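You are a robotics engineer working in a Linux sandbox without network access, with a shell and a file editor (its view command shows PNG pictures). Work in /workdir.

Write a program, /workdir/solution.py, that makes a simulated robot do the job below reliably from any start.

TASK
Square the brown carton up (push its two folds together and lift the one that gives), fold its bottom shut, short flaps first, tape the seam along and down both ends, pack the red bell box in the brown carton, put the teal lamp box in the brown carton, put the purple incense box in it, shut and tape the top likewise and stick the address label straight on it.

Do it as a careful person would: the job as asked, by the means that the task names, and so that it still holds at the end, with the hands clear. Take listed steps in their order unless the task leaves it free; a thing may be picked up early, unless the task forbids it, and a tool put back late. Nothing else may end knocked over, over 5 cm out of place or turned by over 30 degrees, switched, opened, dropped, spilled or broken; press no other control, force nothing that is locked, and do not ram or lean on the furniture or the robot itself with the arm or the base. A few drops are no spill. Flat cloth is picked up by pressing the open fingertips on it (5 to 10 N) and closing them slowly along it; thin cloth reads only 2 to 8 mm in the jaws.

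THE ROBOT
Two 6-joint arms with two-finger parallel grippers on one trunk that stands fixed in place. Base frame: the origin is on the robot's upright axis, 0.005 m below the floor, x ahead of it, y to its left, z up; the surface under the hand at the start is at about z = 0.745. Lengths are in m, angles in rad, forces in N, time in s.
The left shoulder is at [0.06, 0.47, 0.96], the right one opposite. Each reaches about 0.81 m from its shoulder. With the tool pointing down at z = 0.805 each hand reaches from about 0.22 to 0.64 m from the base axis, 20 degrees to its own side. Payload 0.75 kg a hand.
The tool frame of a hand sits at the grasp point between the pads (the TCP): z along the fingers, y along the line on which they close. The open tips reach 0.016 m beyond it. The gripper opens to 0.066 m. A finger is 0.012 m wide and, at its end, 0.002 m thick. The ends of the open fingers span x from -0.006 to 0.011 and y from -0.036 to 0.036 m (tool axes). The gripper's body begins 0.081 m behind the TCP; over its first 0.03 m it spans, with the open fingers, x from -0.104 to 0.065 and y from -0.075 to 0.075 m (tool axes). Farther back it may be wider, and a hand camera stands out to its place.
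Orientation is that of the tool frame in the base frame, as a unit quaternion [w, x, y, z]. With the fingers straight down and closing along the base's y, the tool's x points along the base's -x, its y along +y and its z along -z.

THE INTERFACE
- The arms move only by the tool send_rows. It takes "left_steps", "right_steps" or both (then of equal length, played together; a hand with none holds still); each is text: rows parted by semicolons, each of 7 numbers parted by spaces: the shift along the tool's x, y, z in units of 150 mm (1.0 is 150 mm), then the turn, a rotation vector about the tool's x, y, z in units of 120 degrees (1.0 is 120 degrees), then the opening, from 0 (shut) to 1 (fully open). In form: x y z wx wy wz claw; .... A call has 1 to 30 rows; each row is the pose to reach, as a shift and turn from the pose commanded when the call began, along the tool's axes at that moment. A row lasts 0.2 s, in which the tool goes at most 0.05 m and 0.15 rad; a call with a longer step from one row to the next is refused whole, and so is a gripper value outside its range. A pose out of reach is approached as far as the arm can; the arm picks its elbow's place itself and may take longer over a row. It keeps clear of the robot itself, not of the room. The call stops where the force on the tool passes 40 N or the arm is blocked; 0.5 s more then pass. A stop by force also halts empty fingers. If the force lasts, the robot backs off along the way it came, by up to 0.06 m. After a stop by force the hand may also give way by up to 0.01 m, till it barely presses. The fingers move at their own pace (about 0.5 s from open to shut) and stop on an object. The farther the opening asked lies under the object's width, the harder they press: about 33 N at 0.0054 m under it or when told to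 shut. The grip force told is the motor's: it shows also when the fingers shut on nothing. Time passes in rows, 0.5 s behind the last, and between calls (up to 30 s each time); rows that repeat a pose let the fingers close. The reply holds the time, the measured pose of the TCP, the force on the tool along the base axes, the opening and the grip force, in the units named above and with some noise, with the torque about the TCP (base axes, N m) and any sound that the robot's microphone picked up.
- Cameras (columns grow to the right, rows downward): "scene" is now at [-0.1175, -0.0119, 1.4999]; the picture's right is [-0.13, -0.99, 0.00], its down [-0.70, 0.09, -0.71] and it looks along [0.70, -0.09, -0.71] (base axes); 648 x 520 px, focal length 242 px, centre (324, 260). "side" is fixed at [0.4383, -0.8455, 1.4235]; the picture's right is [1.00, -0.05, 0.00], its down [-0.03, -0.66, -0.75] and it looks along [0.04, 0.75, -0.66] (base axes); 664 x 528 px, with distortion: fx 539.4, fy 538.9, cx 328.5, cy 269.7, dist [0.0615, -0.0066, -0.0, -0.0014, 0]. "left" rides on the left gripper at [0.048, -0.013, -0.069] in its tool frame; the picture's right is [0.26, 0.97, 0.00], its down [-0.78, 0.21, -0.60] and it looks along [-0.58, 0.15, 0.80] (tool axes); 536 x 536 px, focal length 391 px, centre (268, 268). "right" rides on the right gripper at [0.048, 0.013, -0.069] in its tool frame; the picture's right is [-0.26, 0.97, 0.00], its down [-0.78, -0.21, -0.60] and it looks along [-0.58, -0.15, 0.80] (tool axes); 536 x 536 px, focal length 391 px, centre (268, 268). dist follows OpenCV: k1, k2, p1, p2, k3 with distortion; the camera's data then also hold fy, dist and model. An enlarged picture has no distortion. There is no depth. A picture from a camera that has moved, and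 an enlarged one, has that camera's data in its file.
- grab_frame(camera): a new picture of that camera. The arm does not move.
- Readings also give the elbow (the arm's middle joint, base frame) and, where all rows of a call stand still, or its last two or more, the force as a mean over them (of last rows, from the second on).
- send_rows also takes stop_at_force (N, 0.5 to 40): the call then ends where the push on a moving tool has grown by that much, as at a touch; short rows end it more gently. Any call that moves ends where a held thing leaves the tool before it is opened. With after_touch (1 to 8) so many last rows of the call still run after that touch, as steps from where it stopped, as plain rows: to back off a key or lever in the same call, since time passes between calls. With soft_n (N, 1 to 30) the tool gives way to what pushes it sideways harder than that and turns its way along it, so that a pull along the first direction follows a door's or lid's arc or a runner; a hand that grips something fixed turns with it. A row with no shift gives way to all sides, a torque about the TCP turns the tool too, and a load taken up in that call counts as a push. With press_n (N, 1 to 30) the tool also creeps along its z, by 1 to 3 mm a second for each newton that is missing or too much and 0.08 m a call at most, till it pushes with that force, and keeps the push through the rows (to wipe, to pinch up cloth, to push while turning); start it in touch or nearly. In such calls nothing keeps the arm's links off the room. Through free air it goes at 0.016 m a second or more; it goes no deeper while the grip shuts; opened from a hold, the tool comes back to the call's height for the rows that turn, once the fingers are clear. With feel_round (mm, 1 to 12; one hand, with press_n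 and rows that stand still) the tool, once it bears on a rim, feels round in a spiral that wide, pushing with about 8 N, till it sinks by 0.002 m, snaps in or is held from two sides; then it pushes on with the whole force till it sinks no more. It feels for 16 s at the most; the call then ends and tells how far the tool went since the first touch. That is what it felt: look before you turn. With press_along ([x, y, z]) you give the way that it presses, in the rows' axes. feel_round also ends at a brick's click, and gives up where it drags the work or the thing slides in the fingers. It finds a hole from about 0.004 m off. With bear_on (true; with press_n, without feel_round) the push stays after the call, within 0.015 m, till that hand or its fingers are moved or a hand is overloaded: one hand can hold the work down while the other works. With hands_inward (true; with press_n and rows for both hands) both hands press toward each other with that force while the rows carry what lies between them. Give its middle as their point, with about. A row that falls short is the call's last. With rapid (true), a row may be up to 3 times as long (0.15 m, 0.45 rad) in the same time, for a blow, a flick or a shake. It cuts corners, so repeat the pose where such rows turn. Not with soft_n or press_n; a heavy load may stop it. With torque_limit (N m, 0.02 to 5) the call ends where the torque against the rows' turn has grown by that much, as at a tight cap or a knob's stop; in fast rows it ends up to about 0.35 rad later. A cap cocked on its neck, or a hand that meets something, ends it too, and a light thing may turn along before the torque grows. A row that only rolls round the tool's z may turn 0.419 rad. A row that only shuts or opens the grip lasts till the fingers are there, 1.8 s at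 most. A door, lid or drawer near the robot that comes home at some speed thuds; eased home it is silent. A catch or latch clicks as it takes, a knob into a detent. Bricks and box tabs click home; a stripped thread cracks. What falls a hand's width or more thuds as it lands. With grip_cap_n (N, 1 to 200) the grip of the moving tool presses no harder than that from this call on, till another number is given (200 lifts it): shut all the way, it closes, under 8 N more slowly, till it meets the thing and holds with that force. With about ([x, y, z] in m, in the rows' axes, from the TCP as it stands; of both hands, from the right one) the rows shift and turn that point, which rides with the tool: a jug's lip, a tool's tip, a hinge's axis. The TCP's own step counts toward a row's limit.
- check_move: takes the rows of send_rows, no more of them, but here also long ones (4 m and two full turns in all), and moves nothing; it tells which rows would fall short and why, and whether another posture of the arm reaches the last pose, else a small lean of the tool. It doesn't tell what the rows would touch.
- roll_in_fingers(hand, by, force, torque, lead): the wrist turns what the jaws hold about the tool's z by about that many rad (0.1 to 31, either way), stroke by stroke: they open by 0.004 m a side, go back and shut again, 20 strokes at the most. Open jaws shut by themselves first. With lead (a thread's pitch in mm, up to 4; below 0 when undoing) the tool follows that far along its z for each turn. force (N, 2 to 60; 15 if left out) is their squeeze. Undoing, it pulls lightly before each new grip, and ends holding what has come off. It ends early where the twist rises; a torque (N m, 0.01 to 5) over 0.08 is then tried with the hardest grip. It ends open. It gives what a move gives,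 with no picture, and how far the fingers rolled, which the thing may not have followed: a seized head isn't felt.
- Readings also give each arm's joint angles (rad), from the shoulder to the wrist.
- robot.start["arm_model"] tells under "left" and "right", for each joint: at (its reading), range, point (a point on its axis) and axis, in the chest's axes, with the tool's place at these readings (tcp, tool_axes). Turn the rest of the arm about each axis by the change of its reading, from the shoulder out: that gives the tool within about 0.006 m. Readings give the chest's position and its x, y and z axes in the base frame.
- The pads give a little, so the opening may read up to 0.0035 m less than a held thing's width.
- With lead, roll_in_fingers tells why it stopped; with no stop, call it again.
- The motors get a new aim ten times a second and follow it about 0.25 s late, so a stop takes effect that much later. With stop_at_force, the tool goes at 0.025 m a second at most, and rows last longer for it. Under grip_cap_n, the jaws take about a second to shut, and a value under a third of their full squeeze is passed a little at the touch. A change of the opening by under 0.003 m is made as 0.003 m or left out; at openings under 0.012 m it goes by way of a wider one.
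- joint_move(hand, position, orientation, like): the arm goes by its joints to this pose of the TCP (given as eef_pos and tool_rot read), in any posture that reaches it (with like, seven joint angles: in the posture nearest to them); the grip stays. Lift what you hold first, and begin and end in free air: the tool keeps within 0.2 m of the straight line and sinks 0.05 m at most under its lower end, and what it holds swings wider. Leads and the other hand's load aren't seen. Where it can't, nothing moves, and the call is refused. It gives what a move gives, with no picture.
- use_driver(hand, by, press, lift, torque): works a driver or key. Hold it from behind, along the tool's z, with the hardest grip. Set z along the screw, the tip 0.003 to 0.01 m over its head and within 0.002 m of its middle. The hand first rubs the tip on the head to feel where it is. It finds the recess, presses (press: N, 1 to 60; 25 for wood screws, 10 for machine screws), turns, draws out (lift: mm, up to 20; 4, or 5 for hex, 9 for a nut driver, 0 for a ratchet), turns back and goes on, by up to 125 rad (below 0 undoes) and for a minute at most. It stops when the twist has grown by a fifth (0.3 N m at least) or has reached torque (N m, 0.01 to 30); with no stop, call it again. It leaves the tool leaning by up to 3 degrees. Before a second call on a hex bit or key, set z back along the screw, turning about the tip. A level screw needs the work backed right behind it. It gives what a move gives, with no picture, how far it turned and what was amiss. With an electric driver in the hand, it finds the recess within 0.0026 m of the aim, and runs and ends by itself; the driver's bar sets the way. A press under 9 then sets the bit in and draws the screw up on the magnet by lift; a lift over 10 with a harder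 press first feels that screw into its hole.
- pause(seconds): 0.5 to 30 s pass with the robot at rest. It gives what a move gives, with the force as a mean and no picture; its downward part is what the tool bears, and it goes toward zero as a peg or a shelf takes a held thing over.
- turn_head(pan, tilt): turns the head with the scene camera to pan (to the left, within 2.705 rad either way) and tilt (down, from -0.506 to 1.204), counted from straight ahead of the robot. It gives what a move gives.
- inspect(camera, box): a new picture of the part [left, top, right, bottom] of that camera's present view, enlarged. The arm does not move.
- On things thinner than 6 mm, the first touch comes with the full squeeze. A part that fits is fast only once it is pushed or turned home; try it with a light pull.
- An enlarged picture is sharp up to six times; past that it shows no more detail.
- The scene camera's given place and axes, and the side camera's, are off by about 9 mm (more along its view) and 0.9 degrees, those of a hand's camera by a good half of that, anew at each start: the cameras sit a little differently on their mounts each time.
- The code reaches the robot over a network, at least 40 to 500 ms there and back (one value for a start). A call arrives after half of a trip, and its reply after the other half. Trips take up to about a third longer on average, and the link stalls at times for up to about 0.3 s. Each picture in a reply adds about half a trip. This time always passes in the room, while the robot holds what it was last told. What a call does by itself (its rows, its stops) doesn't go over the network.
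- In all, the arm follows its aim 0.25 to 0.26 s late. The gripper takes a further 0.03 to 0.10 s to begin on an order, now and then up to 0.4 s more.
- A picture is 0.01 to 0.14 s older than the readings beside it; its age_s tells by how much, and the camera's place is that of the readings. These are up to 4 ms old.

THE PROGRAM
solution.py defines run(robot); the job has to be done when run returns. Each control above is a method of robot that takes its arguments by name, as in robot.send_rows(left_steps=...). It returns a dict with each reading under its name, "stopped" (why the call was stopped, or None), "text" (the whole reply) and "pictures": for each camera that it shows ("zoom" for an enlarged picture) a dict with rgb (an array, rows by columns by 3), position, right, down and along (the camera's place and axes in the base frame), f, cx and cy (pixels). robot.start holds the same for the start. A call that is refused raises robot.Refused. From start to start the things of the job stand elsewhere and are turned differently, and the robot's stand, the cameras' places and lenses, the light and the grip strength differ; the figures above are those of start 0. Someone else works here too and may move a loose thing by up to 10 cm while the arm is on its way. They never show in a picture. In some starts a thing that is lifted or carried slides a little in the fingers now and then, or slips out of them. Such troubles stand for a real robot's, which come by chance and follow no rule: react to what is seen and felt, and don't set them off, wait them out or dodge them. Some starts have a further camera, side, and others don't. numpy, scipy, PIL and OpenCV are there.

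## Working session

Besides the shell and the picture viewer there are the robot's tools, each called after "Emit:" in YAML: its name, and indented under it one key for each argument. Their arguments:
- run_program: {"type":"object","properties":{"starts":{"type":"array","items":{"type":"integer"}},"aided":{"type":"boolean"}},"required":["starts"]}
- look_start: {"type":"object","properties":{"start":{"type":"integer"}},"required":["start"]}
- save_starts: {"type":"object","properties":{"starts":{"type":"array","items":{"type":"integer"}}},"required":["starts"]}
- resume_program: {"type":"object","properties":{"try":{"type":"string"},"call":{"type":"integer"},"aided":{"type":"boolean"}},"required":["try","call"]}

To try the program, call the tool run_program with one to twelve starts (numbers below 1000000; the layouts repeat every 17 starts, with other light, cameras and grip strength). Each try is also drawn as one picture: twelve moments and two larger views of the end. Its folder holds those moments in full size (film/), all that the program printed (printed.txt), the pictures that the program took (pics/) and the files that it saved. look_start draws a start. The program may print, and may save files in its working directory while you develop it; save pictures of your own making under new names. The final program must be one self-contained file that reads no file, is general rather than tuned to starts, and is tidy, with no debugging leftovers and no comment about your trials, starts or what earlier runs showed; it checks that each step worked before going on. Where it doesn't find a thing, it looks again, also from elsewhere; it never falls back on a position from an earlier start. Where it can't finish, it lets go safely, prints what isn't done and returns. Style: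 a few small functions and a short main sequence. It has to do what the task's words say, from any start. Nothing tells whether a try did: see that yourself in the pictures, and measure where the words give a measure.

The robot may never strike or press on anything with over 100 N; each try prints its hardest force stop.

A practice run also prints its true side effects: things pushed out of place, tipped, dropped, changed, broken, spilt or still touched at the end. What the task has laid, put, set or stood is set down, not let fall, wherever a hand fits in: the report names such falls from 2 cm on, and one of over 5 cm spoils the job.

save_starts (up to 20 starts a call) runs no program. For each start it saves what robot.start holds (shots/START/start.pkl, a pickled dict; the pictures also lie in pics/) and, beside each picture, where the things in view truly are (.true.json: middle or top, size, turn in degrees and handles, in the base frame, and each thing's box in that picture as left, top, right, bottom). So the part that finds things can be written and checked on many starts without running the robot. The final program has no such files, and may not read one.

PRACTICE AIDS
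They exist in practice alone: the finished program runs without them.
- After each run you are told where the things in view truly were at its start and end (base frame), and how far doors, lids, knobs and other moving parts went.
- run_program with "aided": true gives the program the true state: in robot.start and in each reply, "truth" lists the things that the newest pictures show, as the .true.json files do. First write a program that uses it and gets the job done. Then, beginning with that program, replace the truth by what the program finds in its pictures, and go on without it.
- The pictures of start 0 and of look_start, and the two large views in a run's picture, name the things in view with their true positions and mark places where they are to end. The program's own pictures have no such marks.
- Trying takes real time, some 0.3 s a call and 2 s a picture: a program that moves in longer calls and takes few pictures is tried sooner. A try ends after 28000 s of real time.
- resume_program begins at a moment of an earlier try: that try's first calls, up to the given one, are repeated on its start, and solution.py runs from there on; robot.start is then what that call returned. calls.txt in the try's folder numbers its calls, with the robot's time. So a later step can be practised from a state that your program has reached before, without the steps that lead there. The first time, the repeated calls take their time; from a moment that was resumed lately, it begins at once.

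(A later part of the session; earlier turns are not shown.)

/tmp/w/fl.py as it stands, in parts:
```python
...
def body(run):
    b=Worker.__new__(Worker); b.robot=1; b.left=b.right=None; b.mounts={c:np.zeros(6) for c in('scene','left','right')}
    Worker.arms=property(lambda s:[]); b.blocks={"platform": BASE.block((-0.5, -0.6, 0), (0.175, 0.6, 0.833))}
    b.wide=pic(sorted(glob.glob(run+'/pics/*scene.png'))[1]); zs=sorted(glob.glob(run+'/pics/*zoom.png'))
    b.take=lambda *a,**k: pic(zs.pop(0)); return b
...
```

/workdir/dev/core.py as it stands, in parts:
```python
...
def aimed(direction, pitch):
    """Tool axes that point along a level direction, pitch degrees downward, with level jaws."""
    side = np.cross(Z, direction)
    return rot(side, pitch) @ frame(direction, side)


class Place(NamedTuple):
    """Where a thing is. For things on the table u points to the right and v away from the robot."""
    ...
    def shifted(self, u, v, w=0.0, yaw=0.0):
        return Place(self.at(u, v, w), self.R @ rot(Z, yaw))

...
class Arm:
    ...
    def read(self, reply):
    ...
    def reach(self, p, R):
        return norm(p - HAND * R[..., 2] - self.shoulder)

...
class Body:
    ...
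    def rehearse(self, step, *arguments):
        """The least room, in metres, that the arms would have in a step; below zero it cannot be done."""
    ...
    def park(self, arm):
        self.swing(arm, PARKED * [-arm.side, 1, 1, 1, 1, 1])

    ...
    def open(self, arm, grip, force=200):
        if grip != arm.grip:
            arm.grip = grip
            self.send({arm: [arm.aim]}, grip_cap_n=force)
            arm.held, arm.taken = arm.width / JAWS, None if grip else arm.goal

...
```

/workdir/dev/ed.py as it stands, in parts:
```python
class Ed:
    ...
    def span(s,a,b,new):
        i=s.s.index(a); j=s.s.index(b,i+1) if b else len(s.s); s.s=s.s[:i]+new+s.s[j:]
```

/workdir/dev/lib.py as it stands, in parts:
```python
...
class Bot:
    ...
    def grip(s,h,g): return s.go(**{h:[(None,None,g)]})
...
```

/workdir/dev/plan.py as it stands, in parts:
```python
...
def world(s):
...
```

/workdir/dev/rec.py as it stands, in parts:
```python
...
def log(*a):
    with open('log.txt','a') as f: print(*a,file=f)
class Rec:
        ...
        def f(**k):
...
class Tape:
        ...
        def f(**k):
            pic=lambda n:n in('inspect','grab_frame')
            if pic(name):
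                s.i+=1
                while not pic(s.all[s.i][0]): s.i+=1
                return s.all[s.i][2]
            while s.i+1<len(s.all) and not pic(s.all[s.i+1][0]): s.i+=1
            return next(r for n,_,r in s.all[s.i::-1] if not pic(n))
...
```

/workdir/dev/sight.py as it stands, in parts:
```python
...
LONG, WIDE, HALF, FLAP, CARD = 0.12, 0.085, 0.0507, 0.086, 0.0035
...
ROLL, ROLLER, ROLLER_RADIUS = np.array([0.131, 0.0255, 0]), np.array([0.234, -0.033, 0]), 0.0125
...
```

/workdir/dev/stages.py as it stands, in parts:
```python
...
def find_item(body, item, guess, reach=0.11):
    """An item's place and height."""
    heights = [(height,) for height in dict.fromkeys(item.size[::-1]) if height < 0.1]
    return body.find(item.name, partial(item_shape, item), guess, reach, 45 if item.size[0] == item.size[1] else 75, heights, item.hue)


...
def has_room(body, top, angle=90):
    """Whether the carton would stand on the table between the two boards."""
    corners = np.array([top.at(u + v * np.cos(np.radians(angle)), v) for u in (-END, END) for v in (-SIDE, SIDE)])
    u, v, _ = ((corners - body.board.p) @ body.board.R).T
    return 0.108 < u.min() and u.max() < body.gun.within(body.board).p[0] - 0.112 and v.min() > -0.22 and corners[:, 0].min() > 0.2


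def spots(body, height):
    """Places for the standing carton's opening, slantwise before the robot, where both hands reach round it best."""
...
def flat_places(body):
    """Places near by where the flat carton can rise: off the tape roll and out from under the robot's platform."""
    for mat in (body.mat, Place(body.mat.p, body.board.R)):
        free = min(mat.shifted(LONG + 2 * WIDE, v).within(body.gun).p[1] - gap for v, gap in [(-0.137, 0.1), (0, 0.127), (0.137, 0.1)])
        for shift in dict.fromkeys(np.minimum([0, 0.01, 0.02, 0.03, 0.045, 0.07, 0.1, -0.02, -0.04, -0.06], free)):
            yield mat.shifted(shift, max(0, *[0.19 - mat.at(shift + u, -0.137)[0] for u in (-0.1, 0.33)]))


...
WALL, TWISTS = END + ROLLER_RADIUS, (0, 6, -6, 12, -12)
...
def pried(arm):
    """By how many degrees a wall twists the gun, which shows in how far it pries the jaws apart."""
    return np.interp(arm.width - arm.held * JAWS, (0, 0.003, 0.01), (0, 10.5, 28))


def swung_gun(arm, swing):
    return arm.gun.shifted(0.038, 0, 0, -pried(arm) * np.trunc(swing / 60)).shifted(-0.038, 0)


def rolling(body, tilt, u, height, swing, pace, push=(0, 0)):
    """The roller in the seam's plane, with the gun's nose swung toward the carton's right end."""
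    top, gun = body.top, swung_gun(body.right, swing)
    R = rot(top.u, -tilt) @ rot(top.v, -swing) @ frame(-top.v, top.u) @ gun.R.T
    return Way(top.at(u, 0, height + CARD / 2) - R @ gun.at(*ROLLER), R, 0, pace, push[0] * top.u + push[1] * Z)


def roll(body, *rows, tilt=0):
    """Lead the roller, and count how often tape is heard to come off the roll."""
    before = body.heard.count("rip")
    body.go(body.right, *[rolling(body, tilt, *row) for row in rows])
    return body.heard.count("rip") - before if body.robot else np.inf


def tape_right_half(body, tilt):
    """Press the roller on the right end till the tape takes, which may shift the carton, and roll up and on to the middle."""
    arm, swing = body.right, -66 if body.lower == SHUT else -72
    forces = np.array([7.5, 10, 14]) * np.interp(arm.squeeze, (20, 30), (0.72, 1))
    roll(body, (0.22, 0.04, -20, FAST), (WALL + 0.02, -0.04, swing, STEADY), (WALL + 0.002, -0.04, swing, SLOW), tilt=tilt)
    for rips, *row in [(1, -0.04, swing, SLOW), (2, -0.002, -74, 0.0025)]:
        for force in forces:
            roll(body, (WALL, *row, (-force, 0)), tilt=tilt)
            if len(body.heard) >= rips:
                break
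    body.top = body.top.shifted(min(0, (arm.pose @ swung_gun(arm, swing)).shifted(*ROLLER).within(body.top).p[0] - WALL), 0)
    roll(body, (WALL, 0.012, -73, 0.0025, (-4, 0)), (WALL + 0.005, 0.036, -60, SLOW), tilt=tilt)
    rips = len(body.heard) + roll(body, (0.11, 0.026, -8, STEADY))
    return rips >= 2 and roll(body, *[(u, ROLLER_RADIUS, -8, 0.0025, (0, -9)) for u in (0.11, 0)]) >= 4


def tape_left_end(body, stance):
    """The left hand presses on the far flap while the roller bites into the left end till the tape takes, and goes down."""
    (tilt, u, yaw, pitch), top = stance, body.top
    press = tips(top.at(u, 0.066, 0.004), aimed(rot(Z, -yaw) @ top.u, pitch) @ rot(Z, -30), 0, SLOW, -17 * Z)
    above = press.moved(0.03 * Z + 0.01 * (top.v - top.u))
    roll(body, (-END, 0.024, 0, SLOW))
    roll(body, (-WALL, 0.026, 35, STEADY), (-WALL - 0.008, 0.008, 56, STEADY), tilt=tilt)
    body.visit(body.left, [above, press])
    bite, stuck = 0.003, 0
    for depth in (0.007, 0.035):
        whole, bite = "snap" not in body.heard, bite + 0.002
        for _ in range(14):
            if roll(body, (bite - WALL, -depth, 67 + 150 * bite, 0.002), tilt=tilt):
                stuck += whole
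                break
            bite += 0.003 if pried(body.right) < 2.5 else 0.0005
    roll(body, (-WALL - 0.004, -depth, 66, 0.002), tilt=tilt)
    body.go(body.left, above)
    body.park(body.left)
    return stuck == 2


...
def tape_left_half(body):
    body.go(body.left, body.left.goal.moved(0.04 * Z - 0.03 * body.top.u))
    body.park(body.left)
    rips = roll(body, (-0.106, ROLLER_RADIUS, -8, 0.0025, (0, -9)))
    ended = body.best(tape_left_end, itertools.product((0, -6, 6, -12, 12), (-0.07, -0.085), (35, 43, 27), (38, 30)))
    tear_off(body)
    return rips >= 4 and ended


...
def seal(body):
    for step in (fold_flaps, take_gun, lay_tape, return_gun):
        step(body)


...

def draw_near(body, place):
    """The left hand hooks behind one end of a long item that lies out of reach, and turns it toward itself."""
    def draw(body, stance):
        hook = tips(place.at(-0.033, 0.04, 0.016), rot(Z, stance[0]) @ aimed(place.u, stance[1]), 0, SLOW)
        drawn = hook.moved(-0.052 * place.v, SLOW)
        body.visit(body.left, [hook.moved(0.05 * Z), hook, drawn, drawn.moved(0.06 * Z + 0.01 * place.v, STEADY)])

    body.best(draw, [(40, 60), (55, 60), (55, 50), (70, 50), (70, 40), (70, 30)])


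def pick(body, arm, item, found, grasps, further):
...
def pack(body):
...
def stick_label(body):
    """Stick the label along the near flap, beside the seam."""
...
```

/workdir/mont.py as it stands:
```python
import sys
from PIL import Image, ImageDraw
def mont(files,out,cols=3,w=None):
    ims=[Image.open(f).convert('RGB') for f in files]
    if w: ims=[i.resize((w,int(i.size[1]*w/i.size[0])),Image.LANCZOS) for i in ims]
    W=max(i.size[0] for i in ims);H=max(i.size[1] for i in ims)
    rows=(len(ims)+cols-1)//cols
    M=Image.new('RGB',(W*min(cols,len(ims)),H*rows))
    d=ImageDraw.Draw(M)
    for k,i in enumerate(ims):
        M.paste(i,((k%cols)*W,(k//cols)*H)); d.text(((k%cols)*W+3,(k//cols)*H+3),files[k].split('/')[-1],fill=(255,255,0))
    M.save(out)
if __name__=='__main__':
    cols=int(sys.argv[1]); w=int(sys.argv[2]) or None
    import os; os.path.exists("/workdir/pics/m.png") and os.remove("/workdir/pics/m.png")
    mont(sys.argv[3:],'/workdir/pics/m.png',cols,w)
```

```bash
cd /workdir && cat > /tmp/w/re1.py <<'EOF'
import sys,re; sys.path.insert(0,'/workdir/dev')
from rec import *
for run in sys.argv[1:]:
    T=Tape(run[5:]); L=open(run+'/log.txt').read().split('\n'); on=False
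    for l in L:
        m=re.match(r'\[(\d+)\] rips (\d) fk (\S+) (\S+) true (\S+) (\S+) dh (\S+) F(\S+)',l)
        if 'in the hand' in l: hand=l.split('hand ')[1].strip()
        if 'chose tape_right' in l: on=True; seq=[]; continue
        if on:
            if m:
                r=T.all[int(m[1])][2]; seq.append(f"{m[5]}/{m[6]}/w{r['right_width']*1000:.1f}/dh{m[7]}"+'*'*int(m[2])); g=r['right_grip_force']
            elif 'snap' in l: seq.append('SNAP')
            elif 'chose' in l or l.startswith('==') or 'standing' in l:
                on=False; print(run[5:],f'g{g:.0f}',hand,'|',*seq)
EOF
python3 /tmp/w/re1.py runs/103_start{56,61} runs/107_start{65,72} runs/108*; tail -5 runs/108_start72/log.txt | cut -c1-250
```

```text
103_start56 g25 [0.68] moved[7 5] -0 err[-1  1  0] -2 | 138,0,-43/-69/w21.9/dh1,0,0* 133,-5,-22/-66/w22.3/dh0,1,1* 145,-1,23/-55/w22.3/dh0,0,1* -4,-3,13/-10/w21.9/dh1,0,-1******* -113,-3,14/-11/w21.9/dh1,0,0*****
103_start56 g25 [0.69] moved[7 6] 0 err[-1  1 -2] -0 | 138,0,-42/-64/w21.9/dh2,1,0* 137,-1,-29/-64/w23.0/dh0,1,2* -3,-2,14/-10/w21.9/dh0,1,1****** -109,-1,13/-10/w21.9/dh0,1,0*****
103_start61 g21 [0.68] moved[6 5] -2 err[ 0  0 -2] -2 | 135,1,-39/-70/w21.8/dh1,1,2* 134,1,-35/-63/w23.4/dh-2,-1,4* 110,6,28/-8/w21.8/dh0,-1,-1* -7,-2,14/-11/w21.8/dh0,1,-1****** -115,0,14/-11/w21.8/dh0,1,-1*****
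103_start61 g21 [0.73] moved[5 6] -3 err[-1 -1 -1] -2 | 138,-3,-45/-63/w22.1/dh0,1,2* 137,-3,-41/-61/w24.1/dh-4,1,5 152,-1,5/-50/w24.1/dh-5,1,5* -12,1,14/-12/w22.1/dh1,2,-3****** -125,4,8/-13/w22.4/dh2,1,-4*****
107_start65 g22 [0.76] moved[1 1] 1 err[0 1 1] 2 | 137,-1,-42/-69/w21.7/dh0,-1,-1* 138,-1,-40/-61/w23.8/dh-2,-1,3* -10,0,13/-12/w22.2/dh3,0,-3****** -117,-1,12/-12/w22.2/dh3,1,-3*****
107_start65 g22 [0.75] moved[0 1] 2 err[0 2 2] 2 | 138,-3,-45/-63/w22.0/dh1,-1,-2* 138,-4,-43/-60/w24.0/dh-3,-2,3 151,0,2/-49/w24.0/dh-5,-1,2* -8,-1,12/-12/w22.2/dh2,0,-4****** -125,3,7/-14/w23.0/dh3,0,-4*****
107_start72 g20 [0.63] moved[4 3] 2 err[-2  1  3] -2 | 133,2,-44/-69/w22.1/dh-2,1,-1* 133,3,-33/-63/w23.3/dh-4,0,2* 113,9,24/-8/w21.8/dh1,1,-5* -16,2,12/-14/w22.7/dh3,2,-5****** -118,3,2/-12/w22.9/dh4,2,-4*****
107_start72 g20 [0.6, 0.5] moved[8 2] 2 err[-1  1 -1] 1 | 136,-5,-47/-63/w22.1/dh2,0,1* 137,-5,-32/-63/w23.5/dh0,0,3 SNAP
107_start72 g20 [0.68] moved[0 1] -1 err[-2  0  2] 2 | 138,-2,-46/-63/w21.8/dh-1,0,-1* 137,-3,-45/-60/w24.6/dh-4,0,3 110,8,25/-8/w21.8/dh0,1,-6* -19,3,13/-14/w22.7/dh2,2,-4******* -123,3,4/-13/w22.9/dh3,1,-5****
107_start72 g20 [0.72] moved[5 3] 0 err[-2  1  1] -1 | 137,-3,-48/-62/w22.1/dh-1,0,0* 136,-5,-38/-61/w23.7/dh-4,0,3* 110,2,26/-8/w21.8/dh1,0,-5* -12,1,12/-13/w22.5/dh2,1,-4****** -123,0,5/-14/w22.9/dh4,1,-3*****
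108_start38 g21 [0.72] moved[4 3] -0 err[-3  0  2] 1 | 137,2,-44/-69/w21.8/dh-1,0,-1* 136,2,-29/-66/w22.8/dh-2,0,1* 142,3,22/-55/w23.1/dh-3,0,0* -12,2,13/-13/w22.4/dh4,1,-4****** -123,0,12/-14/w22.4/dh5,2,-3*****
108_start38 g21 [0.76] moved[3 5] -3 err[-3  1  2] -0 | 137,-1,-47/-63/w21.8/dh-1,1,-1* 137,-4,-30/-65/w23.1/dh-2,1,2* 140,-1,27/-57/w23.1/dh-2,1,1* -11,0,12/-12/w22.1/dh3,1,-3****** -116,2,12/-12/w22.4/dh3,1,-3*****
108_start6 g24 [0.75] moved[4 4] -0 err[-1  0 -1] -3 | 138,3,-38/-70/w21.8/dh0,1,1* 138,0,-20/-67/w22.3/dh-1,0,3 135,1,-17/-68/w22.6/dh-2,1,3 130,0,-11/-70/w22.6/dh-2,0,3 140,1,31/-57/w22.6/dh-3,0,3** -7,3,14/-11/w21.9/dh0,0,-1****** -116,3,15/-11/w21.9/dh1,1,-1*****
108_start65 g22 [0.61, 0.64] moved[3 2] 1 err[0 1 0] 2 | 137,-1,-44/-69/w21.7/dh1,0,-1* 137,-1,-30/-66/w23.0/dh-1,-1,1* 142,3,25/-56/w23.2/dh-2,-1,2* -6,0,13/-11/w22.0/dh1,0,-1******* -114,1,14/-12/w22.2/dh3,1,-1*****
108_start65 g22 [0.74] moved[4 1] -2 err[-1  1  0] -0 | 137,2,-45/-69/w21.7/dh2,0,-1* 137,0,-34/-65/w23.0/dh-1,-1,1 136,2,-28/-67/w23.8/dh-1,-2,3* 143,3,24/-56/w23.8/dh-2,-1,2* -8,1,14/-12/w22.0/dh2,1,-2****** -115,1,13/-12/w22.0/dh2,1,-2*****
108_start65 g20 [0.76] moved[4 1] -1 err[-1  1  0] -0 | 138,2,-48/-69/w22.0/dh2,0,-1* 137,2,-34/-65/w23.0/dh0,-1,1 137,2,-34/-65/w24.0/dh-1,-1,2* -14,0,12/-13/w22.5/dh3,1,-3****** -120,-1,13/-13/w22.7/dh3,2,-1*****
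108_start65 g22 [0.7] moved[4 1] 3 err[0 1 0] 4 | 138,-1,-43/-70/w21.7/dh2,-1,-1* 137,1,-33/-65/w23.0/dh-1,-1,1* 144,-2,22/-55/w23.5/dh-1,-1,2* -8,-1,14/-11/w22.0/dh2,1,-1******* -112,2,12/-11/w22.0/dh2,1,-1*****
108_start72 g20 [0.56, 0.56] moved[1 5] -0 err[-3  1  7] -0 | 136,2,-45/-69/w21.8/dh-4,0,-3* 136,-1,-41/-63/w23.9/dh-7,0,1 135,-3,-42/-62/w26.0/dh-9,0,5 130,0,-30/-66/w26.9/dh-8,-1,7* 136,0,25/-57/w26.9/dh-10,0,5* 111,8,20/-8/w21.8/dh0,1,-9* -26,3,13/-17/w23.3/dh5,2,-7****** SNAP -113,6,-5/-11/w22.3/dh3,2,-8****
108_start72 g20 [0.65] moved[8 3] 2 err[-1  0  1] 2 | 136,-1,-45/-69/w21.8/dh0,0,-1* 137,0,-30/-65/w23.1/dh-1,-1,2* 144,2,23/-56/w23.5/dh-2,0,1* -8,2,12/-12/w22.3/dh2,2,-2******* -118,2,12/-12/w22.5/dh3,3,-2*****
108_start72 g20 [0.68] moved[3 2] -2 err[-2  1  3] -3 | 136,2,-47/-69/w21.8/dh-1,0,-2* 137,-1,-40/-63/w23.7/dh-4,0,1* 144,3,13/-54/w24.6/dh-5,0,1* -23,3,13/-15/w23.1/dh3,2,-5******* -108,9,-6/-9/w22.1/dh2,2,-6****
108_start72 g20 [0.61, 0.46] moved[4 2] 3 err[-2  1  4] 0 | 135,3,-44/-69/w21.8/dh-2,0,-2* 134,0,-34/-64/w23.3/dh-4,0,0* 138,-1,24/-56/w23.3/dh-5,1,0* -20,1,12/-15/w23.1/dh4,2,-5****** SNAP -110,5,-6/-10/w22.3/dh3,2,-5*****
108_start72 g20 [0.63] moved[4 2] 4 err[-2  0  3] -0 | 136,2,-43/-69/w21.8/dh-1,1,-2* 137,3,-40/-63/w23.5/dh-4,0,1* 144,4,15/-54/w24.4/dh-6,1,2* 113,8,21/-7/w21.8/dh0,1,-7* -21,2,12/-15/w22.9/dh3,2,-6****** -113,6,-5/-10/w22.3/dh3,2,-6*****
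108_start74 g25 [0.74] moved[5 5] -3 err[1 0 0] 2 | 137,-1,-41/-70/w21.8/dh1,-1,2* 135,-4,-14/-70/w21.8/dh0,-1,2** 142,-2,31/-57/w21.8/dh0,-1,2* -2,-5,14/-9/w21.6/dh1,0,1***** -107,-1,13/-9/w21.6/dh0,0,0******
[612] rips 0 fk -115,-11,15 82 true -137,-2,-44 63 dh 11,3,9 F-2,-13,1
[617] tear_off:501:  heard: snap
[625] standing carton [0.72] moved[23  0] 0 90.9 89.8 err[0 0 2] 0 90 bbf=90 fbf=90 lbf=90 rbf=90
[631] standing carton [0.76] moved[0 0] 0 89.4 err[0 0 2] 0 90 bbf=90 fbf=90 lbf=90 lw=89 rbf=90
FAILED Failed('the tape does not take') lay_tape:528 [0.35, -0.25, 0.868] y-68.0 t90 bbf=90 fbf=90 lbf=90 lw=89 rbf=90
```

```bash
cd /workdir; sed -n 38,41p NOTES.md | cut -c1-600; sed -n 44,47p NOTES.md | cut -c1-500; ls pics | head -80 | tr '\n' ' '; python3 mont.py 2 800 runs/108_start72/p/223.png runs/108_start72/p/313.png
```

```text
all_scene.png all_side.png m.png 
```

View /workdir/pics/m.png

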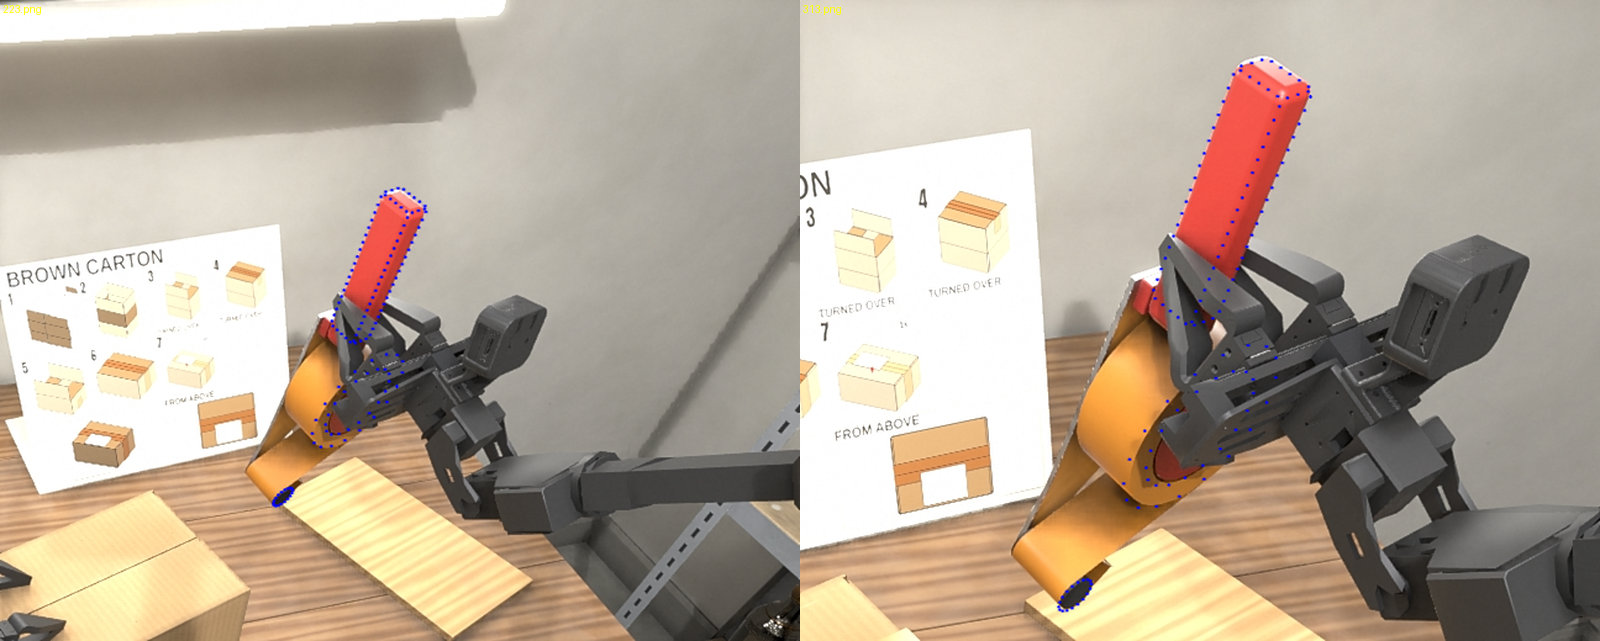

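```bash
cd /workdir && cat > /tmp/w/e6.py <<'EOF'
import sys; sys.path.insert(0,'/workdir/dev')
from ed import *
with Ed('stages') as e:
    e('''and turns it toward itself."""''','''and turns it toward itself. Gives its likely place."""''')
    e('''(70, 50), (70, 40), (70, 30)])
''','''(70, 50), (70, 40), (70, 30)])
    return place.shifted(0.003, -0.018, 0, 25)
''')
    e('''        draw_near(body, place)
        place, height = find_item(body, item, guess)
''','''        place, height = find_item(body, item, draw_near(body, place))
''')
    e('''off the tape roll and out from under the robot's platform."""''','''off the tape roll, and with room for a hand before the platform."""''')
    e('''            yield mat.shifted(shift, max(0, *[0.19 - mat.at(shift + u, -0.137)[0] for u in (-0.1, 0.33)]))''',
      '''            yield mat.shifted(shift, max(0, *[0.19 - mat.at(shift + u, v)[0] for u, v in [(-0.1, -0.137), (0.05, -0.19), (0.33, -0.137)]]))''')
    e('''    """The roller in the seam's plane, with the gun's nose swung toward the carton's right end."""
    top, gun = body.top, swung_gun(body.right, swing)
''','''    """The roller in the seam's plane, with the gun's nose swung toward the carton's right end, where it strays in a weak grip."""
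    top, gun = body.top, swung_gun(body.right, swing)
    stray = np.interp(body.right.squeeze, (20, 28), (0.012, -0.002)) * (swing > 50)
''')
    e('''top.at(u, 0, height + CARD / 2) - R @ gun''','''top.at(u, -stray, height + CARD / 2) - R @ gun''')
    e.span('''    forces = np.array([7.5, 10, 14])''','''    body.top = body.top.shifted(min(0''','''    roll(body, (0.22, 0.04, -20, FAST), (WALL + 0.02, -0.04, swing, STEADY), (WALL + 0.002, -0.04, swing, SLOW), tilt=tilt)
    for force in np.array([7.5, 10, 14]) * np.interp(arm.squeeze, (20, 30), (0.72, 1)):
        if roll(body, (WALL, -0.04, swing, SLOW, (-force, 0)), tilt=tilt):
            break
    for _ in range(2):
        if roll(body, (WALL, -0.002, -74, 0.0025, (-force - 0.5, 0)), tilt=tilt):
            break
''')
    e('''(0.11, 0.026, -8, STEADY))''','''(0.11, 0.026, -2, STEADY))''')
    e('''(u, ROLLER_RADIUS, -8, 0.0025, (0, -9)) for u''','''(u, ROLLER_RADIUS, -2, 0.0025, (0, -9)) for u''')
    e('''(-0.106, ROLLER_RADIUS, -8, 0.0025''','''(-0.106, ROLLER_RADIUS, -2, 0.0025''')
    e.span('''        for _ in range(14):''','''    roll(body, (-WALL - 0.004, -depth''','''        for _ in range(18):
            twist = pried(body.right)
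            rips = roll(body, (bite - WALL, 0.0005 * twist - depth, 67 + 150 * bite + 0.3 * twist, 0.002), tilt=tilt)
            if rips or twist > 22:
                break
            bite += 0.003 if pried(body.right) < 2.5 else 0.001
        stuck += whole and rips > 0
''')
EOF
python3 /tmp/w/e6.py; cat dev/ed.py; sed -n '/^def tape_right_half/,/^def tear_off/p' dev/stages.py; cat /tmp/w/m4.py
```

```text
class Ed:
    def __init__(s,name): s.path=f'/workdir/dev/{name}.py'; s.s=open(s.path).read()
    def __enter__(s): return s
    def __exit__(s,t,*a):
        if not t: open(s.path,'w').write(s.s)
    def __call__(s,a,b):
        assert a in s.s,a
        s.s=s.s.replace(a,b)
    def span(s,a,b,new):
        i=s.s.index(a); j=s.s.index(b,i+1) if b else len(s.s); s.s=s.s[:i]+new+s.s[j:]
def tape_right_half(body, tilt):
    """Press the roller on the right end till the tape takes, which may shift the carton, and roll up and on to the middle."""
    arm, swing = body.right, -66 if body.lower == SHUT else -72
    roll(body, (0.22, 0.04, -20, FAST), (WALL + 0.02, -0.04, swing, STEADY), (WALL + 0.002, -0.04, swing, SLOW), tilt=tilt)
    for force in np.array([7.5, 10, 14]) * np.interp(arm.squeeze, (20, 30), (0.72, 1)):
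        if roll(body, (WALL, -0.04, swing, SLOW, (-force, 0)), tilt=tilt):
            break
    for _ in range(2):
        if roll(body, (WALL, -0.002, -74, 0.0025, (-force - 0.5, 0)), tilt=tilt):
            break
    body.top = body.top.shifted(min(0, (arm.pose @ swung_gun(arm, swing)).shifted(*ROLLER).within(body.top).p[0] - WALL), 0)
    roll(body, (WALL, 0.012, -73, 0.0025, (-4, 0)), (WALL + 0.005, 0.036, -60, SLOW), tilt=tilt)
    rips = len(body.heard) + roll(body, (0.11, 0.026, -2, STEADY))
    return rips >= 2 and roll(body, *[(u, ROLLER_RADIUS, -2, 0.0025, (0, -9)) for u in (0.11, 0)]) >= 4


def tape_left_end(body, stance):
    """The left hand presses on the far flap while the roller bites into the left end till the tape takes, and goes down."""
    (tilt, u, yaw, pitch), top = stance, body.top
    press = tips(top.at(u, 0.066, 0.004), aimed(rot(Z, -yaw) @ top.u, pitch) @ rot(Z, -30), 0, SLOW, -17 * Z)
    above = press.moved(0.03 * Z + 0.01 * (top.v - top.u))
    roll(body, (-END, 0.024, 0, SLOW))
    roll(body, (-WALL, 0.026, 35, STEADY), (-WALL - 0.008, 0.008, 56, STEADY), tilt=tilt)
    body.visit(body.left, [above, press])
    bite, stuck = 0.003, 0
    for depth in (0.007, 0.035):
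        whole, bite = "snap" not in body.heard, bite + 0.002
        for _ in range(18):
            twist = pried(body.right)
            rips = roll(body, (bite - WALL, 0.0005 * twist - depth, 67 + 150 * bite + 0.3 * twist, 0.002), tilt=tilt)
            if rips or twist > 22:
                break
            bite += 0.003 if pried(body.right) < 2.5 else 0.001
        stuck += whole and rips > 0
    roll(body, (-WALL - 0.004, -depth, 66, 0.002), tilt=tilt)
    body.go(body.left, above)
    body.park(body.left)
    return stuck == 2


def tear_off(body):
import sys; sys.path.insert(0,'/workdir/dev')
from plan import *
for s in eval(sys.argv[1]):
    b=world(s); print(s,end=''); b.park(b.left)
    def packing(d,c): d.top=c.shifted(ASIDE,0); d.spot=c; d.lower=SHUT; d.park(d.right); pack(d); seal(d); stick_label(d)
    diag(b,packing,[c for c in spots(b,2*HALF+CARD/2) if has_room(b,c.shifted(ASIDE,0))])
```

```bash
cd /workdir && cat > /tmp/w/gs.py <<'EOF'
import sys,re; sys.path.insert(0,'/workdir/dev')
from rec import *
for run in sys.argv[1:]:
    T=Tape(run[5:]); g=[(i,r['right_grip_force'],r['right_width']) for i,(n,k,r) in enumerate(T.all) if r.get('right_grip_force',0)>5]
    g=np.array(g); gun=g[(g[:,2]>.02)&(g[:,2]<.035)]
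    print(run[5:],'first',[f'{int(a)}:{b:.0f}/{1000*c:.0f}' for a,b,c in g[:9]],'max',g[:,1].max(),'gun',np.percentile(gun[:,1],[15,50,90,100]).round(1))
EOF
python3 /tmp/w/gs.py runs/108_start{6,38,65,72,74} runs/103_start{51,53}; cat dev/plan.py | head -40
```

```text
108_start6 first ['129:24/3', '130:24/3', '131:24/3', '146:24/3', '147:24/3', '148:24/4', '149:25/4', '150:24/3', '151:24/3'] max 24.6 gun [23.1 23.9 24.2 24.6]
108_start38 first ['121:20/3', '122:21/3', '123:21/3', '137:21/3', '138:21/3', '139:21/4', '140:21/4', '141:21/2', '142:21/2'] max 21.7 gun [20.4 20.9 21.4 21.7]
108_start65 first ['128:22/3', '129:22/3', '130:22/3', '145:22/2', '146:22/2', '147:22/4', '148:22/4', '149:22/2', '150:22/2'] max 23.3 gun [19.2 21.8 22.3 23.3]
108_start72 first ['124:20/3', '125:20/3', '126:20/3', '140:20/2', '141:20/2', '142:20/4', '143:20/4', '144:20/2', '145:20/2'] max 20.8 gun [19.5 20.  20.4 20.8]
108_start74 first ['129:25/3', '130:25/3', '131:25/3', '146:25/2', '147:25/2', '148:25/4', '149:24/4', '150:25/2', '151:26/2'] max 25.7 gun [24.4 24.8 25.3 25.7]
103_start51 first ['126:33/3', '127:34/3', '128:33/3', '142:33/2', '143:33/2', '144:33/3', '145:33/3', '146:33/2', '147:33/2'] max 33.7 gun [31.9 32.5 33.1 33.7]
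103_start53 first ['128:29/2', '129:29/4', '130:29/2', '131:30/2', '132:30/2', '133:29/2', '148:29/2', '149:30/2', '150:29/4'] max 30.0 gun [28.2 28.6 29.2 29.7]
"""Offline rehearsal on the 17 layouts (practice only)."""
import sys,time,traceback,json,glob; sys.path.insert(0,'/workdir/dev')
from rec import *
def truth(s):
    T={}
    for f in glob.glob(f'/workdir/shots/{s}/pics/*.true.json'):
        d=json.load(open(f)); d=d if isinstance(d,list) else d.get('things',d)
        for t in d: T[t['name']]=t
    return T
def world(s):
    T=truth(s); o=T.get('red bell box') or T['teal lamp box']; R=rot(Z,o['yaw'])
    B=Place(np.array(o['centre'])-R@[-0.05 if 'red' in o['name'] else 0.05,0.044,o['size'][2]/2+0.012],R)
    b=Worker.__new__(Worker); Body.__init__(b,type('R',(),dict(start=pickle.load(open(f'/workdir/shots/{s}/start.pkl','rb'))))); b.robot=None
    c=T['brown carton']; b.mat=Place(np.r_[c['centre'][:2],B.p[2]],rot(Z,c['yaw'])); b.board=B; b.lower=OPEN; b.angle=2; g=T.get('red tape gun')
    b.gun=Place(np.ravel(g['handles']),rot(Z,g['yaw'])) if g else B.shifted(b.mat.within(B).p[0]+.445,-.12,.041,90)
    b.blocks.update(table=B.block((-0.5, -0.2, -0.5), (1, 0.6, -0.011)), board=board_shape(B)[0],feeder=B.block((-0.06, -0.155, 0), (0.06, -0.011, 0.087)),beyond=B.block((0.1, 0.36, 0), (0.7, 0.6, 0.35)),**gun_blocks(b.gun))
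    for it,c in zip(ITEMS,[(-.05,.044),(.05,.044),(0,.129)]): b.blocks[it],=item_shape(it,B.shifted(*c,BOARD),it.size[2])
    b.seen=bool(g); return b
def saved(run,k):
    _,n,st=pickle.load(open(glob.glob(f'/workdir/runs/{run}/state_{k}_*')[0],'rb')); b=Worker.__new__(Worker); b.angle=2; b.__dict__.update(st); b.robot=None; b.blocks.update(gun_blocks(b.gun) if 'gun' in b.blocks else {}); return b
REC={}
def allow(s,arm,p,R,q):
    tag=where()+arm.name[0]
    r=norm(p-HAND*R[...,2]-arm.shoulder); m=q-arm.offsets; j=np.minimum(m-LOWEST,HIGHEST-m).min(0)
    d={'far':(FARTHEST-.01*arm.weight-r.max())/(1+.5*arm.weight),'near':r.min()-NEAREST,f'q{j.argmin()}':0.1*j.min()-0.003,'jerk':0.1*(0.9-np.abs(np.diff(q,axis=0,prepend=q[:1])).max())}
    bl=arm.balls(q)
    for n,b in s.blocks.items(): d[n if type(n) is str else n.name[:4]]=clearance(bl[0][:,4:],bl[1][4:],[b]).min()
    o=s.other(arm); c,rr=o.balls(o.target[None])
    d['arm']=(norm(bl[0][:,4:,None]-c[0])-bl[1][4:,None]-rr).min()
    for k,v in d.items():
        if v<0.03: s.rec={**s.rec,tag+' '+k:min(s.rec.get(tag+' '+k,1),v)}
    s.room=min(s.room,min(d.values()))
def choose(self,step,options,ample=0):
    best,widest=None,-9
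    for o in options:
        room=self.rehearse(step,o)
        if room>widest: best,widest=o,room
        if widest>.012: break
    return best
def where():
```

```bash
cd /workdir && cat > /tmp/w/e7.py <<'EOF'
import sys; sys.path.insert(0,'/workdir/dev')
from ed import *
with Ed('core') as e:
    e('''        self.weight, self.load, self.taken = 0.0, np.zeros((0, 4)), None
''','''        self.strength, self.weight, self.load, self.taken = 0.0, 0.0, np.zeros((0, 4)), None
''')
    e('''        self.width, self.squeeze = reply[self.name + "_width"], reply[self.name + "_grip_force"]
        self.force = np.array(reply[self.name + "_wrist_force"])
''','''        self.width, self.strength = reply[self.name + "_width"], max(self.strength, reply[self.name + "_grip_force"])
''')
with Ed('stages') as e:
    e('np.interp(body.right.squeeze, (20, 28),','np.interp(body.right.strength, (21, 29),')
    e('np.interp(arm.squeeze, (20, 30),','np.interp(arm.strength, (21, 31),')
    e('''    """Find the things on the table, and calibrate the arms and cameras on the flat carton."""''','''    """Try the grips' strength, find the things on the table, and calibrate the arms and cameras on the flat carton."""''')
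    e('''    for arm in body.arms:
        body.park(arm)
    lamp''','''    for arm in body.arms:
        body.open(arm, 0)
        body.park(arm)
        body.open(arm, 1)
    lamp''')
with Ed('rec') as e:
    e("Arm.taken=None; Arm.squeeze=30","Arm.taken=None; Arm.strength=0")
    e(" F{f(b.right.force/1000)}"," w{1000*b.right.width:.1f}")
EOF
python3 /tmp/w/e7.py; grep -n "\.force\|squeeze" dev/{core,sight,stages}.py; sed -n 40,60p dev/plan.py; cat > /tmp/w/m6.py <<'EOF'
import sys; sys.path.insert(0,'/workdir/dev')
from plan import *
for s in eval(sys.argv[1]):
  for g in (21,32):
    b=world(s); b.right.strength=g; b.park(b.left); t=time.time()
    def packing(d,c): d.top=c.shifted(ASIDE,0); d.spot=c; d.lower=SHUT; d.angle=90; d.park(d.right); pack(d); seal(d); stick_label(d)
    C=[c for c in spots(b,2*HALF+CARD/2) if has_room(b,c.shifted(ASIDE,0))]
    r=np.array([b.rehearse(packing,c) for c in C]); print(s,g,len(C),(r>0).sum(),np.sort(r*1000)[::-1][:4].round(),f'{time.time()-t:.0f}s',flush=True)
EOF
export OMP_NUM_THREADS=1; python3 /tmp/w/m6.py "range(0,17,2)" > /tmp/w/a.txt & python3 /tmp/w/m6.py "range(1,17,2)" > /tmp/w/b.txt; wait; cat /tmp/w/a.txt /tmp/w/b.txt | sort -n
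```

```text
dev/stages.py:420:    for squeeze in (26, 20, 15, 12, 9.5, 200):
dev/stages.py:421:        body.send({arm: [arm.aim] * 4}, grip_cap_n=squeeze)
def where():
    f=sys._getframe()
    while f and not('stages' in f.f_code.co_filename and f.f_code.co_name[0]!='<' and f.f_code.co_name not in('approach','pick')): f=f.f_back
    return f'{f.f_code.co_name}:{f.f_lineno}' if f else ''

def diag(b,job,cands,top=1,name=None):
    t=time.time(); rooms=[]
    for c in cands:
        rooms.append(b.rehearse(job,c))
        if rooms[-1]>.012: break
    t=time.time()-t; old=Body.allow,Body.choose; Body.allow,Body.choose=allow,choose; out=[]; b.rec={}
    for c in [cands[i] for i in np.argsort(rooms)[::-1][:top]] if max(rooms)>-.003 else cands[:40]:
        P=c[0] if type(c) is tuple and isinstance(c[0],Place) else c
        tag=f'{P.within(b.board).p[:2].round(3)} az{az(P):.0f} {c[1:] if P is not c else ""}' if isinstance(P,Place) else str(c)
        ds=[]; b.rehearse(lambda d,c:(ds.append(d),job(d,c)),c); r=sorted((round(1000*v),k) for k,v in ds[0].rec.items()) or [(30,'')]; out.append((r[0][0],tag,r))
    out.sort(reverse=True); Body.allow,Body.choose=old
    for o in out[:top]: print('  ',job.__name__ if name is None else name,f'{sum(r>0 for r in rooms)}/{len(rooms)} {t:.0f}s',o[1],'; '.join(f'{k} {v}' for v,k in o[2][:3] if v<max(6,o[0]+1)))
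Still running in the background as job /tmp/bash_jobs.1000/479951fff265 (pid 19968).
```

```bash
cd /workdir && cat /tmp/w/a.txt /tmp/w/b.txt | sort -n | paste - -
```

```text
0 21 60 41 [5. 5. 5. 5.] 51s	0 32 60 39 [5. 5. 5. 5.] 51s
1 21 51 18 [5. 5. 5. 5.] 39s	1 32 51 17 [5. 5. 5. 5.] 35s
2 21 60 13 [5. 5. 5. 5.] 21s	2 32 60 12 [5. 5. 5. 5.] 22s
3 21 51 21 [5. 5. 5. 5.] 36s	3 32 51 19 [5. 5. 5. 5.] 34s
4 21 57 33 [5. 5. 5. 5.] 40s	4 32 57 32 [5. 5. 5. 5.] 39s
5 21 38 19 [5. 5. 5. 5.] 32s	5 32 38 18 [5. 5. 5. 5.] 32s
6 21 35 21 [4. 4. 4. 4.] 20s	6 32 35 18 [4. 4. 4. 4.] 20s
7 21 44 15 [5. 5. 5. 5.] 31s	7 32 44 13 [5. 5. 5. 5.] 29s
8 21 57 30 [5. 5. 5. 5.] 34s	8 32 57 29 [5. 5. 5. 5.] 36s
9 21 45 0 [-3. -3. -3. -3.] 22s	9 32 45 0 [-3. -3. -3. -3.] 21s
10 21 57 40 [5. 5. 5. 5.] 40s	10 32 57 39 [5. 5. 5. 5.] 39s
11 21 36 24 [4. 4. 4. 4.] 23s	11 32 36 24 [4. 4. 4. 4.] 24s
12 21 48 35 [5. 5. 5. 5.] 39s	12 32 48 35 [5. 5. 5. 5.] 40s
13 21 54 29 [4. 4. 4. 4.] 46s	13 32 54 29 [4. 4. 4. 4.] 45s
14 21 45 28 [4. 4. 4. 4.] 27s	14 32 45 27 [4. 4. 4. 4.] 29s
15 21 57 12 [5. 5. 5. 5.] 25s	15 32 57 12 [5. 5. 5. 5.] 25s
16 21 37 19 [5. 5. 5. 5.] 31s	16 32 37 19 [5. 5. 5. 5.] 30s
```

```bash
cd /workdir && export OMP_NUM_THREADS=1; python3 /tmp/w/m4.py "[9]" > /tmp/w/a.txt & cat > /tmp/w/m7.py <<'EOF'
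import sys; sys.path.insert(0,'/workdir/dev')
from plan import *
for s in range(17):
    b=world(s); b.park(b.left); b.park(b.right); print(s,end=' ')
    c=[c for c in spots(b,2*HALF+CARD/2) if has_room(b,c.shifted(ASIDE,0))][0]; b.top=c.shifted(ASIDE,0); b.lower=SHUT; b.angle=90
    for item in ITEMS:
        middle, axes, half = b.blocks.pop(item); P=Place(middle - half[2] * Z, axes)
        quarters = (0, 90) if item.size[0] == item.size[1] else (0,)
        print(item.name[:3],f'{1000*(FARTHEST-b.left.reach(P.p, aimed(P.u, 55))):.0f}',*[max(-9,round(1000*b.rehearse(pass_on,item,P,[g]))) for g in itertools.product((0, 0.007), quarters, (60, 68, 50, 42, 35))],end=' | ')
    print()
EOF
python3 /tmp/w/m7.py | sed 's/ -9/ ./g'; wait; cat /tmp/w/a.txt
```

```text
0 red 204 15 26 -1 -3 . 14 23 -1 -3 . 21 32 2 -3 . 21 29 2 -3 . | tea 142 0 5 -2 -3 . 4 13 -2 . . 6 11 -2 -3 . 10 18 -2 . . | pur 106 2 11 -2 -3 . 2 13 -2 -3 . | 
1 red 112 22 26 7 1 0 14 23 4 -2 . 27 32 10 1 0 21 29 10 0 . | tea 83 0 5 -2 -2 -2 4 13 -2 . . 6 11 0 -2 -2 10 18 0 . . | pur 18 10 0 5 0 -3 8 -1 5 0 -2 | 
2 red 144 15 26 -1 -3 . 14 23 -1 -3 . 21 32 2 -3 . 21 29 2 -3 . | tea 89 0 5 -2 -3 . 4 13 -2 . . 6 11 -2 -3 . 10 18 -2 . . | pur 46 2 10 -2 -3 . 2 12 -2 -3 . | 
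3 red 106 22 26 7 1 0 14 23 4 -2 . 27 32 10 1 0 21 29 10 0 . | tea 77 0 5 -2 -2 -2 4 13 -2 . . 6 11 0 -2 -2 10 18 0 . . | pur 12 3 . 5 0 -3 1 . 5 0 -2 | 
4 red 152 17 26 0 -2 -2 14 23 0 -2 . 23 32 4 -2 -2 21 29 4 -2 . | tea 106 0 5 -2 -2 -2 4 13 -2 . . 6 11 -1 -2 -2 10 18 -1 . . | pur 55 6 14 -1 -2 . 6 16 -1 -2 -2 | 
5 red 200 16 26 0 -2 -3 14 23 0 -2 . 22 32 4 -2 -3 21 29 4 -2 . | tea 150 0 5 -2 -2 -3 4 13 -2 . . 6 11 -1 -2 -3 10 18 -1 . . | pur 102 5 13 -1 -2 . 5 15 -1 -2 -3 | 
6 red 56 25 26 11 6 4 14 23 4 -2 . 30 31 13 6 4 21 29 11 0 . | tea 26 0 0 -2 -2 -2 4 13 -2 . . 6 -1 0 -2 -2 10 18 0 . . | pur -39 9 . 9 0 -1 9 . 10 0 -1 | 
7 red 197 15 26 -1 -3 . 14 23 -1 -3 . 21 32 2 -3 . 21 29 2 -3 . | tea 144 0 5 -2 -3 . 4 13 -2 . . 6 11 -2 -3 . 10 18 -2 . . | pur 99 2 10 -2 -3 . 2 12 -2 -3 . | 
8 red 141 16 26 0 -2 -3 14 23 0 -2 . 22 32 4 -2 -3 21 29 4 -2 . | tea 89 0 5 -2 -2 -3 4 13 -2 . . 6 11 -1 -2 -3 10 18 -1 . . | pur 43 5 13 -1 -2 . 5 15 -1 -2 -3 | 
9 red 7 . . 2 4 0 14 23 4 -2 . . . 1 5 2 21 29 11 0 . | tea . . . . . . 4 12 -2 . . . . . . . 10 11 0 . . | pur -83 . . . . . . . . . -3 | 
10 red 144 18 26 0 -1 -2 14 23 0 -2 . 23 32 5 -1 -2 21 29 5 -1 . | tea 94 0 5 -2 -2 -2 4 13 -2 . . 6 11 0 -2 -2 10 18 0 . . | pur 46 7 15 0 -1 . 7 17 0 -1 -2 | 
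11 red 41 25 18 25 20 8 14 23 4 -2 . 24 16 27 25 14 21 29 11 0 . | tea 19 0 . -2 -2 -2 4 13 -2 . . 4 . 0 -2 -2 10 18 0 . . | pur -51 -2 . 12 6 0 -3 . 12 6 0 | 
12 red 70 25 26 14 10 6 14 23 4 -2 . 32 32 16 10 8 21 29 11 0 . | tea 32 0 5 -2 -2 -2 4 13 -2 . . 6 5 0 -2 -2 10 18 0 . . | pur -26 13 -2 10 2 -1 14 -3 13 2 -1 | 
13 red 144 18 26 1 -1 -2 14 23 1 -2 . 24 32 5 -1 -2 21 29 5 -1 . | tea 87 0 5 -2 -2 -2 4 13 -2 . . 6 11 0 -2 -2 10 18 0 . . | pur 46 8 16 0 -1 . 8 17 0 -1 -2 | 
14 red 22 10 3 16 13 7 14 23 4 -2 . 8 1 16 15 11 21 29 11 0 . | tea 2 . . -2 -2 -2 4 13 -2 . . . . 0 -2 -2 10 16 0 . . | pur -69 . . 0 3 0 . . 1 4 0 | 
15 red 94 18 26 0 -1 -2 14 23 0 -2 . 23 26 5 -1 -2 21 26 5 -1 . | tea 43 0 5 -2 -2 -2 4 13 -2 . . 6 11 0 -2 -2 10 14 0 . . | pur -4 7 12 0 -1 . 7 10 0 -1 -2 | 
16 red 122 23 26 8 3 1 14 23 4 -2 . 28 32 11 3 . 21 29 11 0 . | tea 72 0 5 -2 -2 -2 4 13 -2 . . 6 11 0 -2 -2 10 18 0 . . | pur 24 12 0 7 0 -2 13 -1 7 0 -2 | 
9   packing 0/45 20s [ 0.32 -0.01] az-72  pass_on:620l q1 -3; fold_long:315r far 3; tape_left_end:481l q1 3
```

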